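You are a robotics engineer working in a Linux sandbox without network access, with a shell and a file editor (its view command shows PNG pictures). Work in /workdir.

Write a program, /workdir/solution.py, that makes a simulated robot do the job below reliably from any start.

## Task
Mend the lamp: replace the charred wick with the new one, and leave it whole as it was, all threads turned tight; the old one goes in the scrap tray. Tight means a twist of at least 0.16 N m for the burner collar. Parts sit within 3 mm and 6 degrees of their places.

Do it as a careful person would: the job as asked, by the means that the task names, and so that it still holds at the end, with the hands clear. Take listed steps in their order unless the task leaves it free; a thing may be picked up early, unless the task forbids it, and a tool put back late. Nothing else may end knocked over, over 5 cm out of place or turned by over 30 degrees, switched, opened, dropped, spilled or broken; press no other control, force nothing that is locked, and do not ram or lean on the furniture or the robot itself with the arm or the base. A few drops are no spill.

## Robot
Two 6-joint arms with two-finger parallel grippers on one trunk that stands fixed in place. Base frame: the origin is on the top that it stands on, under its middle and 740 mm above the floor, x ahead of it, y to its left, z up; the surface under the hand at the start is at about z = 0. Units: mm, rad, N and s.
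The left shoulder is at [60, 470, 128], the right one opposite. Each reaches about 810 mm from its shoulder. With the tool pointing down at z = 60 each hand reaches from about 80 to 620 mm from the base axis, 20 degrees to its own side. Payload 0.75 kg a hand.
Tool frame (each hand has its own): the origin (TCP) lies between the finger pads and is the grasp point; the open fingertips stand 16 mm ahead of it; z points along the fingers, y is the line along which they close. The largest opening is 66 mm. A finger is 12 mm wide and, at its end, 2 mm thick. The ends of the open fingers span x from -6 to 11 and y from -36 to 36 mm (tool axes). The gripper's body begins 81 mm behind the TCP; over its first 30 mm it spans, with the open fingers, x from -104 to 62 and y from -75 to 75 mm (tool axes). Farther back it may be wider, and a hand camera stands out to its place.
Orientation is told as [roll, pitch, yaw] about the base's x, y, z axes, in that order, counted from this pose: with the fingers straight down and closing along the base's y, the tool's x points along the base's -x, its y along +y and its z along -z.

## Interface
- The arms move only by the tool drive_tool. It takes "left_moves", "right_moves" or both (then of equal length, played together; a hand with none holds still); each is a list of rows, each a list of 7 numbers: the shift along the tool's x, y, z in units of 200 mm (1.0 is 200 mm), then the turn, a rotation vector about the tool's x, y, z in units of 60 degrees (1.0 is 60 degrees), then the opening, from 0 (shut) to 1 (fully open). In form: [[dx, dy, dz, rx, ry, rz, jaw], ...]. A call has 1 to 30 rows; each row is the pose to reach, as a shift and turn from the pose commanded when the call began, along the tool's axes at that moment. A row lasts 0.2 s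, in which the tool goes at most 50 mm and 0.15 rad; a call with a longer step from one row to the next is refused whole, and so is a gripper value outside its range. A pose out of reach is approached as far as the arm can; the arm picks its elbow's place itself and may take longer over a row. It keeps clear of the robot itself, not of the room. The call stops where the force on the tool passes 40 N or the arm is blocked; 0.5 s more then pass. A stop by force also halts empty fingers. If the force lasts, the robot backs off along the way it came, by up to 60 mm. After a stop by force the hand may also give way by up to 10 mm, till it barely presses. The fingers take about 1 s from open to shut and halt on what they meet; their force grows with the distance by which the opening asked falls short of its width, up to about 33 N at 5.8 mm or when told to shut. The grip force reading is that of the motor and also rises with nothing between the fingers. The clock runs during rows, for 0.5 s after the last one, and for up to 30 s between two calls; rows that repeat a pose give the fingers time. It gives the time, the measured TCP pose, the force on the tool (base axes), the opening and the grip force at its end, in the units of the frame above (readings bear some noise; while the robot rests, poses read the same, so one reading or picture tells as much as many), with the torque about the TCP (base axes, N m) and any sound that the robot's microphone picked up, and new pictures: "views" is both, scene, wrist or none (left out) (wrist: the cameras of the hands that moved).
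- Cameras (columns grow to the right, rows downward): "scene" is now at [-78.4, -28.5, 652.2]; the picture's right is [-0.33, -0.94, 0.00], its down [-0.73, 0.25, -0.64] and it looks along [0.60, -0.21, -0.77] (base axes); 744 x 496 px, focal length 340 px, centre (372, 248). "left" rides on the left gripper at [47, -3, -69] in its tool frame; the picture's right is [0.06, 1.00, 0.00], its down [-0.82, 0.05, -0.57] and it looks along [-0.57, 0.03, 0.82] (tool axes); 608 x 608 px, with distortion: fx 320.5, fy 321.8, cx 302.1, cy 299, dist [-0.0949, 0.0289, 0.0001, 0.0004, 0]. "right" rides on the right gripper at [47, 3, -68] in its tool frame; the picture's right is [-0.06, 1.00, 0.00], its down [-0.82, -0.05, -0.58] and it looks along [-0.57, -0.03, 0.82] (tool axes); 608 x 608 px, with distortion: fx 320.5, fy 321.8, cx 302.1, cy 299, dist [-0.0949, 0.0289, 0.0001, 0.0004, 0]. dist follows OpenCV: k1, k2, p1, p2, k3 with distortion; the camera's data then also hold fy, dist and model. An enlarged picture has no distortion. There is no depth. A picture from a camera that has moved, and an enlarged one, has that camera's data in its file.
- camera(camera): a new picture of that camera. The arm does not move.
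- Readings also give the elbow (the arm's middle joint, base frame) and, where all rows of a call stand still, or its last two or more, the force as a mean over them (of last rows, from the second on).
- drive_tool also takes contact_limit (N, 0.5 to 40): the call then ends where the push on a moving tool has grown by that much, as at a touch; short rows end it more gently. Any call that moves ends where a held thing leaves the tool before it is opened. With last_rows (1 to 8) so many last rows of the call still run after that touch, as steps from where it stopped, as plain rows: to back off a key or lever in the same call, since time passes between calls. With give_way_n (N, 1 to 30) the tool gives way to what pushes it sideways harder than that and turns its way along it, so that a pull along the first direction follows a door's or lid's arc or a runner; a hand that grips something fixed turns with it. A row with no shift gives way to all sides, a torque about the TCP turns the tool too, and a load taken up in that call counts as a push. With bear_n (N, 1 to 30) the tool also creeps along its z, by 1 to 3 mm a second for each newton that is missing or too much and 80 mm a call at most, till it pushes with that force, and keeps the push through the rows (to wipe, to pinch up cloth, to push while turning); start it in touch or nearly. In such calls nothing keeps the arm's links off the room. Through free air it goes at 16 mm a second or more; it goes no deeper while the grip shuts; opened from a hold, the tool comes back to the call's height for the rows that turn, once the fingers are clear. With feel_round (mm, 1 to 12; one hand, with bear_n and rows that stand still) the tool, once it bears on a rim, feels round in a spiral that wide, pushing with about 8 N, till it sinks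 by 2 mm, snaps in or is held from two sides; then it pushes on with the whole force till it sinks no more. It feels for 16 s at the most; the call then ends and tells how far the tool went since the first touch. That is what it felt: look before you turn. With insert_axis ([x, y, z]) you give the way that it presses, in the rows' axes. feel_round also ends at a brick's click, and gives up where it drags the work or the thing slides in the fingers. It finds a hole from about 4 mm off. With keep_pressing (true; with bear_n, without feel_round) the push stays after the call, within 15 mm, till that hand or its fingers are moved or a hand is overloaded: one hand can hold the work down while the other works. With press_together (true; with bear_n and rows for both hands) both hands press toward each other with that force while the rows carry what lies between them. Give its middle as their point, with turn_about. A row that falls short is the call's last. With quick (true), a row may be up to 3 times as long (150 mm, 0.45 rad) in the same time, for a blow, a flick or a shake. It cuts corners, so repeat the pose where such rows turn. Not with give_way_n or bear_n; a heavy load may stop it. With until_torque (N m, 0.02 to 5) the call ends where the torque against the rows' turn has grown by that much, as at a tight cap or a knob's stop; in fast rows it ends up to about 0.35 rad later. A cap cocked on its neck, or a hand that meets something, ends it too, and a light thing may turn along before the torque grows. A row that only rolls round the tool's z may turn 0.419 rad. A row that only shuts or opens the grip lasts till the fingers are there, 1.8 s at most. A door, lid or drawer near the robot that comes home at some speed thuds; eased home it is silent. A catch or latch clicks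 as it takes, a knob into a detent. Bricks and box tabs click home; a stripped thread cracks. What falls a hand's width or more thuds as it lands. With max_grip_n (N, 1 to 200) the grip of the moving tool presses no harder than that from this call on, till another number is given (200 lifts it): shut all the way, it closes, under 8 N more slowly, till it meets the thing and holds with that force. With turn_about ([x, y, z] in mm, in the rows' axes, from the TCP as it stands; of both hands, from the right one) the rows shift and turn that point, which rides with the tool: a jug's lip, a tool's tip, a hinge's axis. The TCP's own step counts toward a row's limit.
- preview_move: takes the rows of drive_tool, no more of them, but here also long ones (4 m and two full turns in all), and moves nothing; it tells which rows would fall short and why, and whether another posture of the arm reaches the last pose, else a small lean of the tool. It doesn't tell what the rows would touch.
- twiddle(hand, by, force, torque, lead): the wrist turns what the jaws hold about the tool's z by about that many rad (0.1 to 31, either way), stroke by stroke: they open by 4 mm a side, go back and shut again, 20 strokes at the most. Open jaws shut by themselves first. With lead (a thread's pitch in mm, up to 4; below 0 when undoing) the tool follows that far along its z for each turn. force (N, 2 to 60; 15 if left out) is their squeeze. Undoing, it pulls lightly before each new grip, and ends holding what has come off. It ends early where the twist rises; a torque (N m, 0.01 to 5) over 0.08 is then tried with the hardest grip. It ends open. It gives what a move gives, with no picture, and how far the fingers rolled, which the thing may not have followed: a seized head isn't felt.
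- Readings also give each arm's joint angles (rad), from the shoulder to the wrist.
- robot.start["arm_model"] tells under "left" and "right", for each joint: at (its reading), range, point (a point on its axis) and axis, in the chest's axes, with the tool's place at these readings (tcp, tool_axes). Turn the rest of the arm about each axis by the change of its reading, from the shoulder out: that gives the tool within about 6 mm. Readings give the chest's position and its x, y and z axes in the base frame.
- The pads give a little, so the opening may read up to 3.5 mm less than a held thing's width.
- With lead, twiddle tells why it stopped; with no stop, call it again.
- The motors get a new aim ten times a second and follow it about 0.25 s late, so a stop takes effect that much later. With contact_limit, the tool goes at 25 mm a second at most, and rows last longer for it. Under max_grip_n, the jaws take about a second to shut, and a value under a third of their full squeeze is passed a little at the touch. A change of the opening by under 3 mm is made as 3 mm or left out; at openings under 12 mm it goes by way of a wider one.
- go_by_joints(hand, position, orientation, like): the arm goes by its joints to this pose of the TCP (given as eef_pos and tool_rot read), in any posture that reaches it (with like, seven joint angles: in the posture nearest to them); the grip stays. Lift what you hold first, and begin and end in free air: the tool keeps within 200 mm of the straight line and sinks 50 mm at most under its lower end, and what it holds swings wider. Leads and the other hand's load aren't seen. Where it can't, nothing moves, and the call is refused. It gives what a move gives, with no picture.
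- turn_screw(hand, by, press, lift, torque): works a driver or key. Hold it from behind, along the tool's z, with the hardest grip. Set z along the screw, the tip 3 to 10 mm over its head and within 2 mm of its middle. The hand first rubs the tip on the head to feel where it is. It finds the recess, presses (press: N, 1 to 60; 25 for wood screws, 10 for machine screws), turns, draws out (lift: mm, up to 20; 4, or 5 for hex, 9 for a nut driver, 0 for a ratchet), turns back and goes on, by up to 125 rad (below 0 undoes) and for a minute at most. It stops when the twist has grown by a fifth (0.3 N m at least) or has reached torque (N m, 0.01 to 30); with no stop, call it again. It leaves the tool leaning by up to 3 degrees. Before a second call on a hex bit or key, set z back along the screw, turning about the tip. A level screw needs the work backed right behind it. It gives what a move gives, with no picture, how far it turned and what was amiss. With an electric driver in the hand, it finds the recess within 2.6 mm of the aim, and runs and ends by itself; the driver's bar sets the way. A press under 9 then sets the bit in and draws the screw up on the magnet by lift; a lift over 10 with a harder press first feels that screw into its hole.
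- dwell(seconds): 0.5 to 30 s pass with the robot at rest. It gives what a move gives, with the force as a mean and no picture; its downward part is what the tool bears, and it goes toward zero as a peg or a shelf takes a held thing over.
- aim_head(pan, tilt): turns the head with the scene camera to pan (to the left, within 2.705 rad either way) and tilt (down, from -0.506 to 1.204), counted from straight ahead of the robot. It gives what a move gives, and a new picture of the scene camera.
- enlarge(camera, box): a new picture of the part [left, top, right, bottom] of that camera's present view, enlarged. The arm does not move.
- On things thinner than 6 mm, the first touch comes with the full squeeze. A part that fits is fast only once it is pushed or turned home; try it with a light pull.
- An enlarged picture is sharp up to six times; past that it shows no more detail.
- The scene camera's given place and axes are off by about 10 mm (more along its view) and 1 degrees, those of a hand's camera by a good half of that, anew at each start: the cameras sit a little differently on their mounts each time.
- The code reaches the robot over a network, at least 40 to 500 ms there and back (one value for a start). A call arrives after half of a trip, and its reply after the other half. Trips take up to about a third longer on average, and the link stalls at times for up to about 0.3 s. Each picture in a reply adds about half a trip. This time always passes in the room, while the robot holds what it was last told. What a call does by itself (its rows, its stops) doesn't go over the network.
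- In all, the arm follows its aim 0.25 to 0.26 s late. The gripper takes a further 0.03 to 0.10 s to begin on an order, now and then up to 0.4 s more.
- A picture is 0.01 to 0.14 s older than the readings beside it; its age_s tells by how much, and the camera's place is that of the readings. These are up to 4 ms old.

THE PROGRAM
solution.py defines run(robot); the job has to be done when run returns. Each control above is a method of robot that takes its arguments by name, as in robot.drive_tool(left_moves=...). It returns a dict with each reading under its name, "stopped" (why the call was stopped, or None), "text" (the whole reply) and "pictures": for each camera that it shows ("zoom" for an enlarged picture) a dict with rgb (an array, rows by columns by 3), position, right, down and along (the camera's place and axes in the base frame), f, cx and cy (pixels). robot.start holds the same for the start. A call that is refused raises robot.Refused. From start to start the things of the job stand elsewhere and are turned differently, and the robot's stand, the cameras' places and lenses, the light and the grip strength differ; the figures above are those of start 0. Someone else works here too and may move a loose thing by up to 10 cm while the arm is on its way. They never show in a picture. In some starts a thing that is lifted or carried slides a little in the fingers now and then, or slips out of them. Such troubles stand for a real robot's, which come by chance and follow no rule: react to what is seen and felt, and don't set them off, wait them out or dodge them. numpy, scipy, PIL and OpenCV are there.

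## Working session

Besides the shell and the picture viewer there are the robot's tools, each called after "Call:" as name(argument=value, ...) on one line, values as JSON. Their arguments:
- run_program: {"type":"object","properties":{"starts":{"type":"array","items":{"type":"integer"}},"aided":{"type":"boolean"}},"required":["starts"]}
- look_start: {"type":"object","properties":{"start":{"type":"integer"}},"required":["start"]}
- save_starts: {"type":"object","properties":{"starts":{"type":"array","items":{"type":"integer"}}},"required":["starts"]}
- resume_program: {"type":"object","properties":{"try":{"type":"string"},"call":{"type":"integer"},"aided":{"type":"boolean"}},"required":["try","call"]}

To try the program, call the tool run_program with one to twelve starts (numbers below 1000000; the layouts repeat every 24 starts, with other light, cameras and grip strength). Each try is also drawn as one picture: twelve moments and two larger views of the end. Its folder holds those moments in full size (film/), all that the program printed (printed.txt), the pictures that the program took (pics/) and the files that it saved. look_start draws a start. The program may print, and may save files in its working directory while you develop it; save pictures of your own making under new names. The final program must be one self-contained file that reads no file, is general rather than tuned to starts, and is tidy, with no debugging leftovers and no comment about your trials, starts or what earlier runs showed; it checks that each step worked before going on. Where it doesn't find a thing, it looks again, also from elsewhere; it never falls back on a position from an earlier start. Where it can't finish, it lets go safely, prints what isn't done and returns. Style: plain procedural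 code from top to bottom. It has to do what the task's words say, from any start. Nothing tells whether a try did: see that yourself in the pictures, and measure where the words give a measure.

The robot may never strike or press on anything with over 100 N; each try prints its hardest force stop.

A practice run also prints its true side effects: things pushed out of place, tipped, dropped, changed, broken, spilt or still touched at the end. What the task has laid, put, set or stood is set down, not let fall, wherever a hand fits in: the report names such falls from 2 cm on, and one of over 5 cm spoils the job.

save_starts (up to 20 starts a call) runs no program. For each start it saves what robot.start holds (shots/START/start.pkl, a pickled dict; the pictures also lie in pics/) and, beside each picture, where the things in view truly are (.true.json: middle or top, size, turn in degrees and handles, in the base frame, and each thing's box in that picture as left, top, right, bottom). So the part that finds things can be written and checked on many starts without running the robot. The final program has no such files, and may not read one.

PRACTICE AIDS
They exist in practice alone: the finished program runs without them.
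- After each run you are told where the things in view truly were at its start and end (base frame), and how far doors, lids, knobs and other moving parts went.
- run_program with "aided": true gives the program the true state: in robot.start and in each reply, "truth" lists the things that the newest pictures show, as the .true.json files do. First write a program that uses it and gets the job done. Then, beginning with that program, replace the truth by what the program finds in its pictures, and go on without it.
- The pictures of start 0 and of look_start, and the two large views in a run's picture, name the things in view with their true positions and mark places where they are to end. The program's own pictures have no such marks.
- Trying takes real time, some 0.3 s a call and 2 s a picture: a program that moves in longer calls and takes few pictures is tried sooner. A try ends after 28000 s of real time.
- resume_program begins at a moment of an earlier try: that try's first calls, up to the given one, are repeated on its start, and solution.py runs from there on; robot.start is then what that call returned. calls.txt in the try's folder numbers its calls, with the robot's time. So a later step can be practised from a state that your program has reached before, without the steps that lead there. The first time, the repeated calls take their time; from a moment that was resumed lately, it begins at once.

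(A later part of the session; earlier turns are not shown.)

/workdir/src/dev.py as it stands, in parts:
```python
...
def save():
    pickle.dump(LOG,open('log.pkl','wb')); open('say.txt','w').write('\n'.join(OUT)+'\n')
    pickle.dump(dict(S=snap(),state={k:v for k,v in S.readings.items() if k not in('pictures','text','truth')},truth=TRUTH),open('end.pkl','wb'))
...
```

```bash
cd /workdir; cp old/src11/{a_const,d_arm}.py src/; tools/final.sh | grep -v "undefined top"; cmp solution.py runs/042_start173/solution.py && cmp solution.py runs/041_start150/solution.py && echo "identical to the tested file"; python3 - <<'P'
from PIL import Image
M=Image.new('RGB',(1280,1200))
for k,f in enumerate(('041_start152','041_start157')):
    M.paste(Image.open(f'runs/{f}/film.png').crop((0,0,1280,600)),(0,600*k))
M.save('view/a.png')
Image.open('runs/042_start168/film.png').save('view/b.png')
P
```

```text
unused []
1894 lines 
identical to the tested file
```

View /workdir/view/a.png

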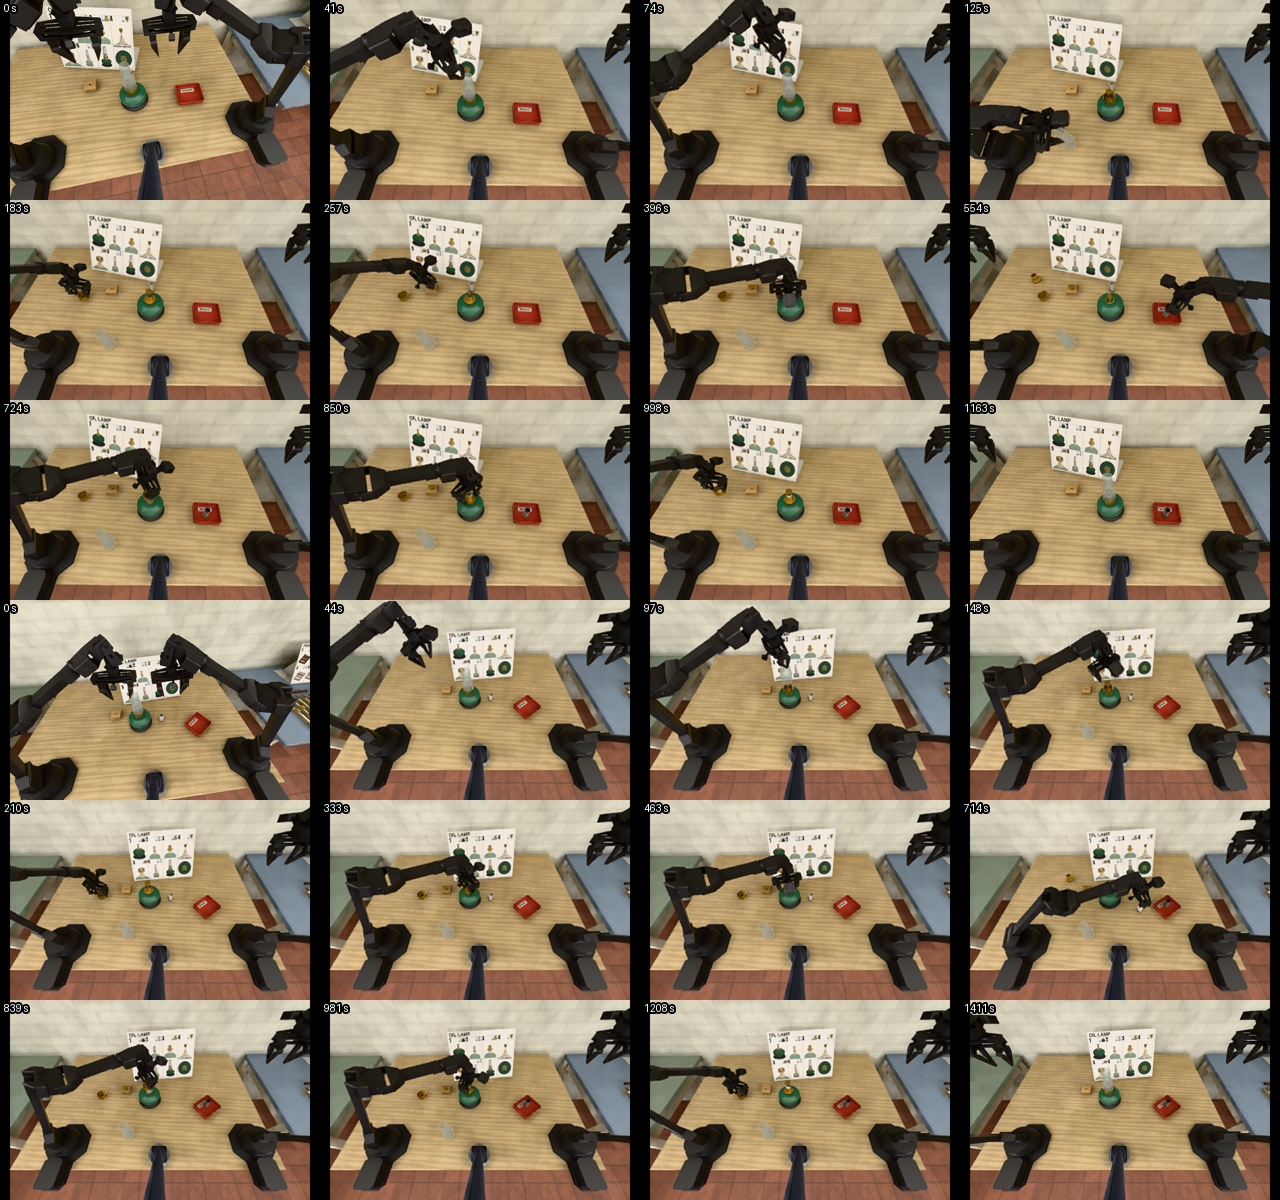

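View /workdir/view/b.png

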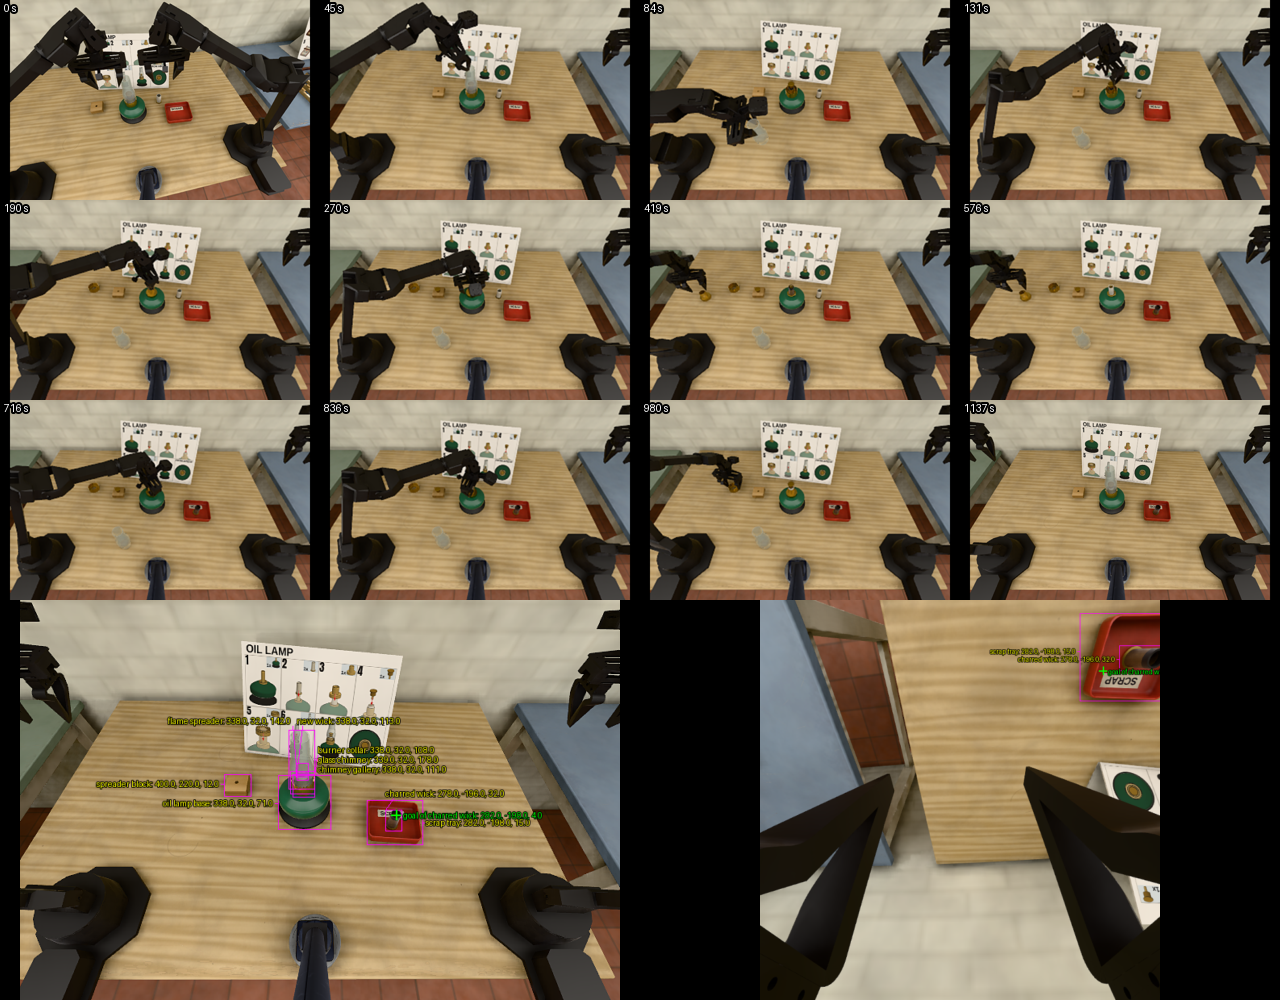

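```bash
cd /workdir; cmp solution.py runs/042_start173/solution.py && echo identical; python3 -c "import solution; print(solution.run)"; grep -nE "^import|^from" solution.py; grep -niE "\bopen\(|pickle|truth|#D|\bsay\(|trial|debug|TODO|earlier run|start [0-9]" solution.py; grep -n "print(" solution.py | cut -c1-150; grep -h "turned down" runs/04[12]_*/printed.txt | awk '{print $7}' | sort -n | sed -n '1p;$p'; grep -l "whole again" runs/04[12]_*/printed.txt | wc -l
```

```text
identical
<function run at 0x7f21aedc2160>
6:from types import SimpleNamespace
8:import cv2
9:import numpy as np
10:from scipy.optimize import least_squares
11:from scipy.spatial.transform import Rotation
1714:            print(f"Mishap with the {name}: {error}.")
1826:            print(f"Mishap with the collar: {error}.")
1870:            print(f"While clearing away: {trouble}.")
1885:                print(f"The collar is turned down with {tighten():.2f} N m.")
1890:        print(f"Stopped: {trouble}. Not done: {'; '.join(step[0] for step in to_do)}.")
1892:        print("The lamp has its new wick and is whole again; the charred wick is in the scrap tray.")
0.51
0.71
23
```

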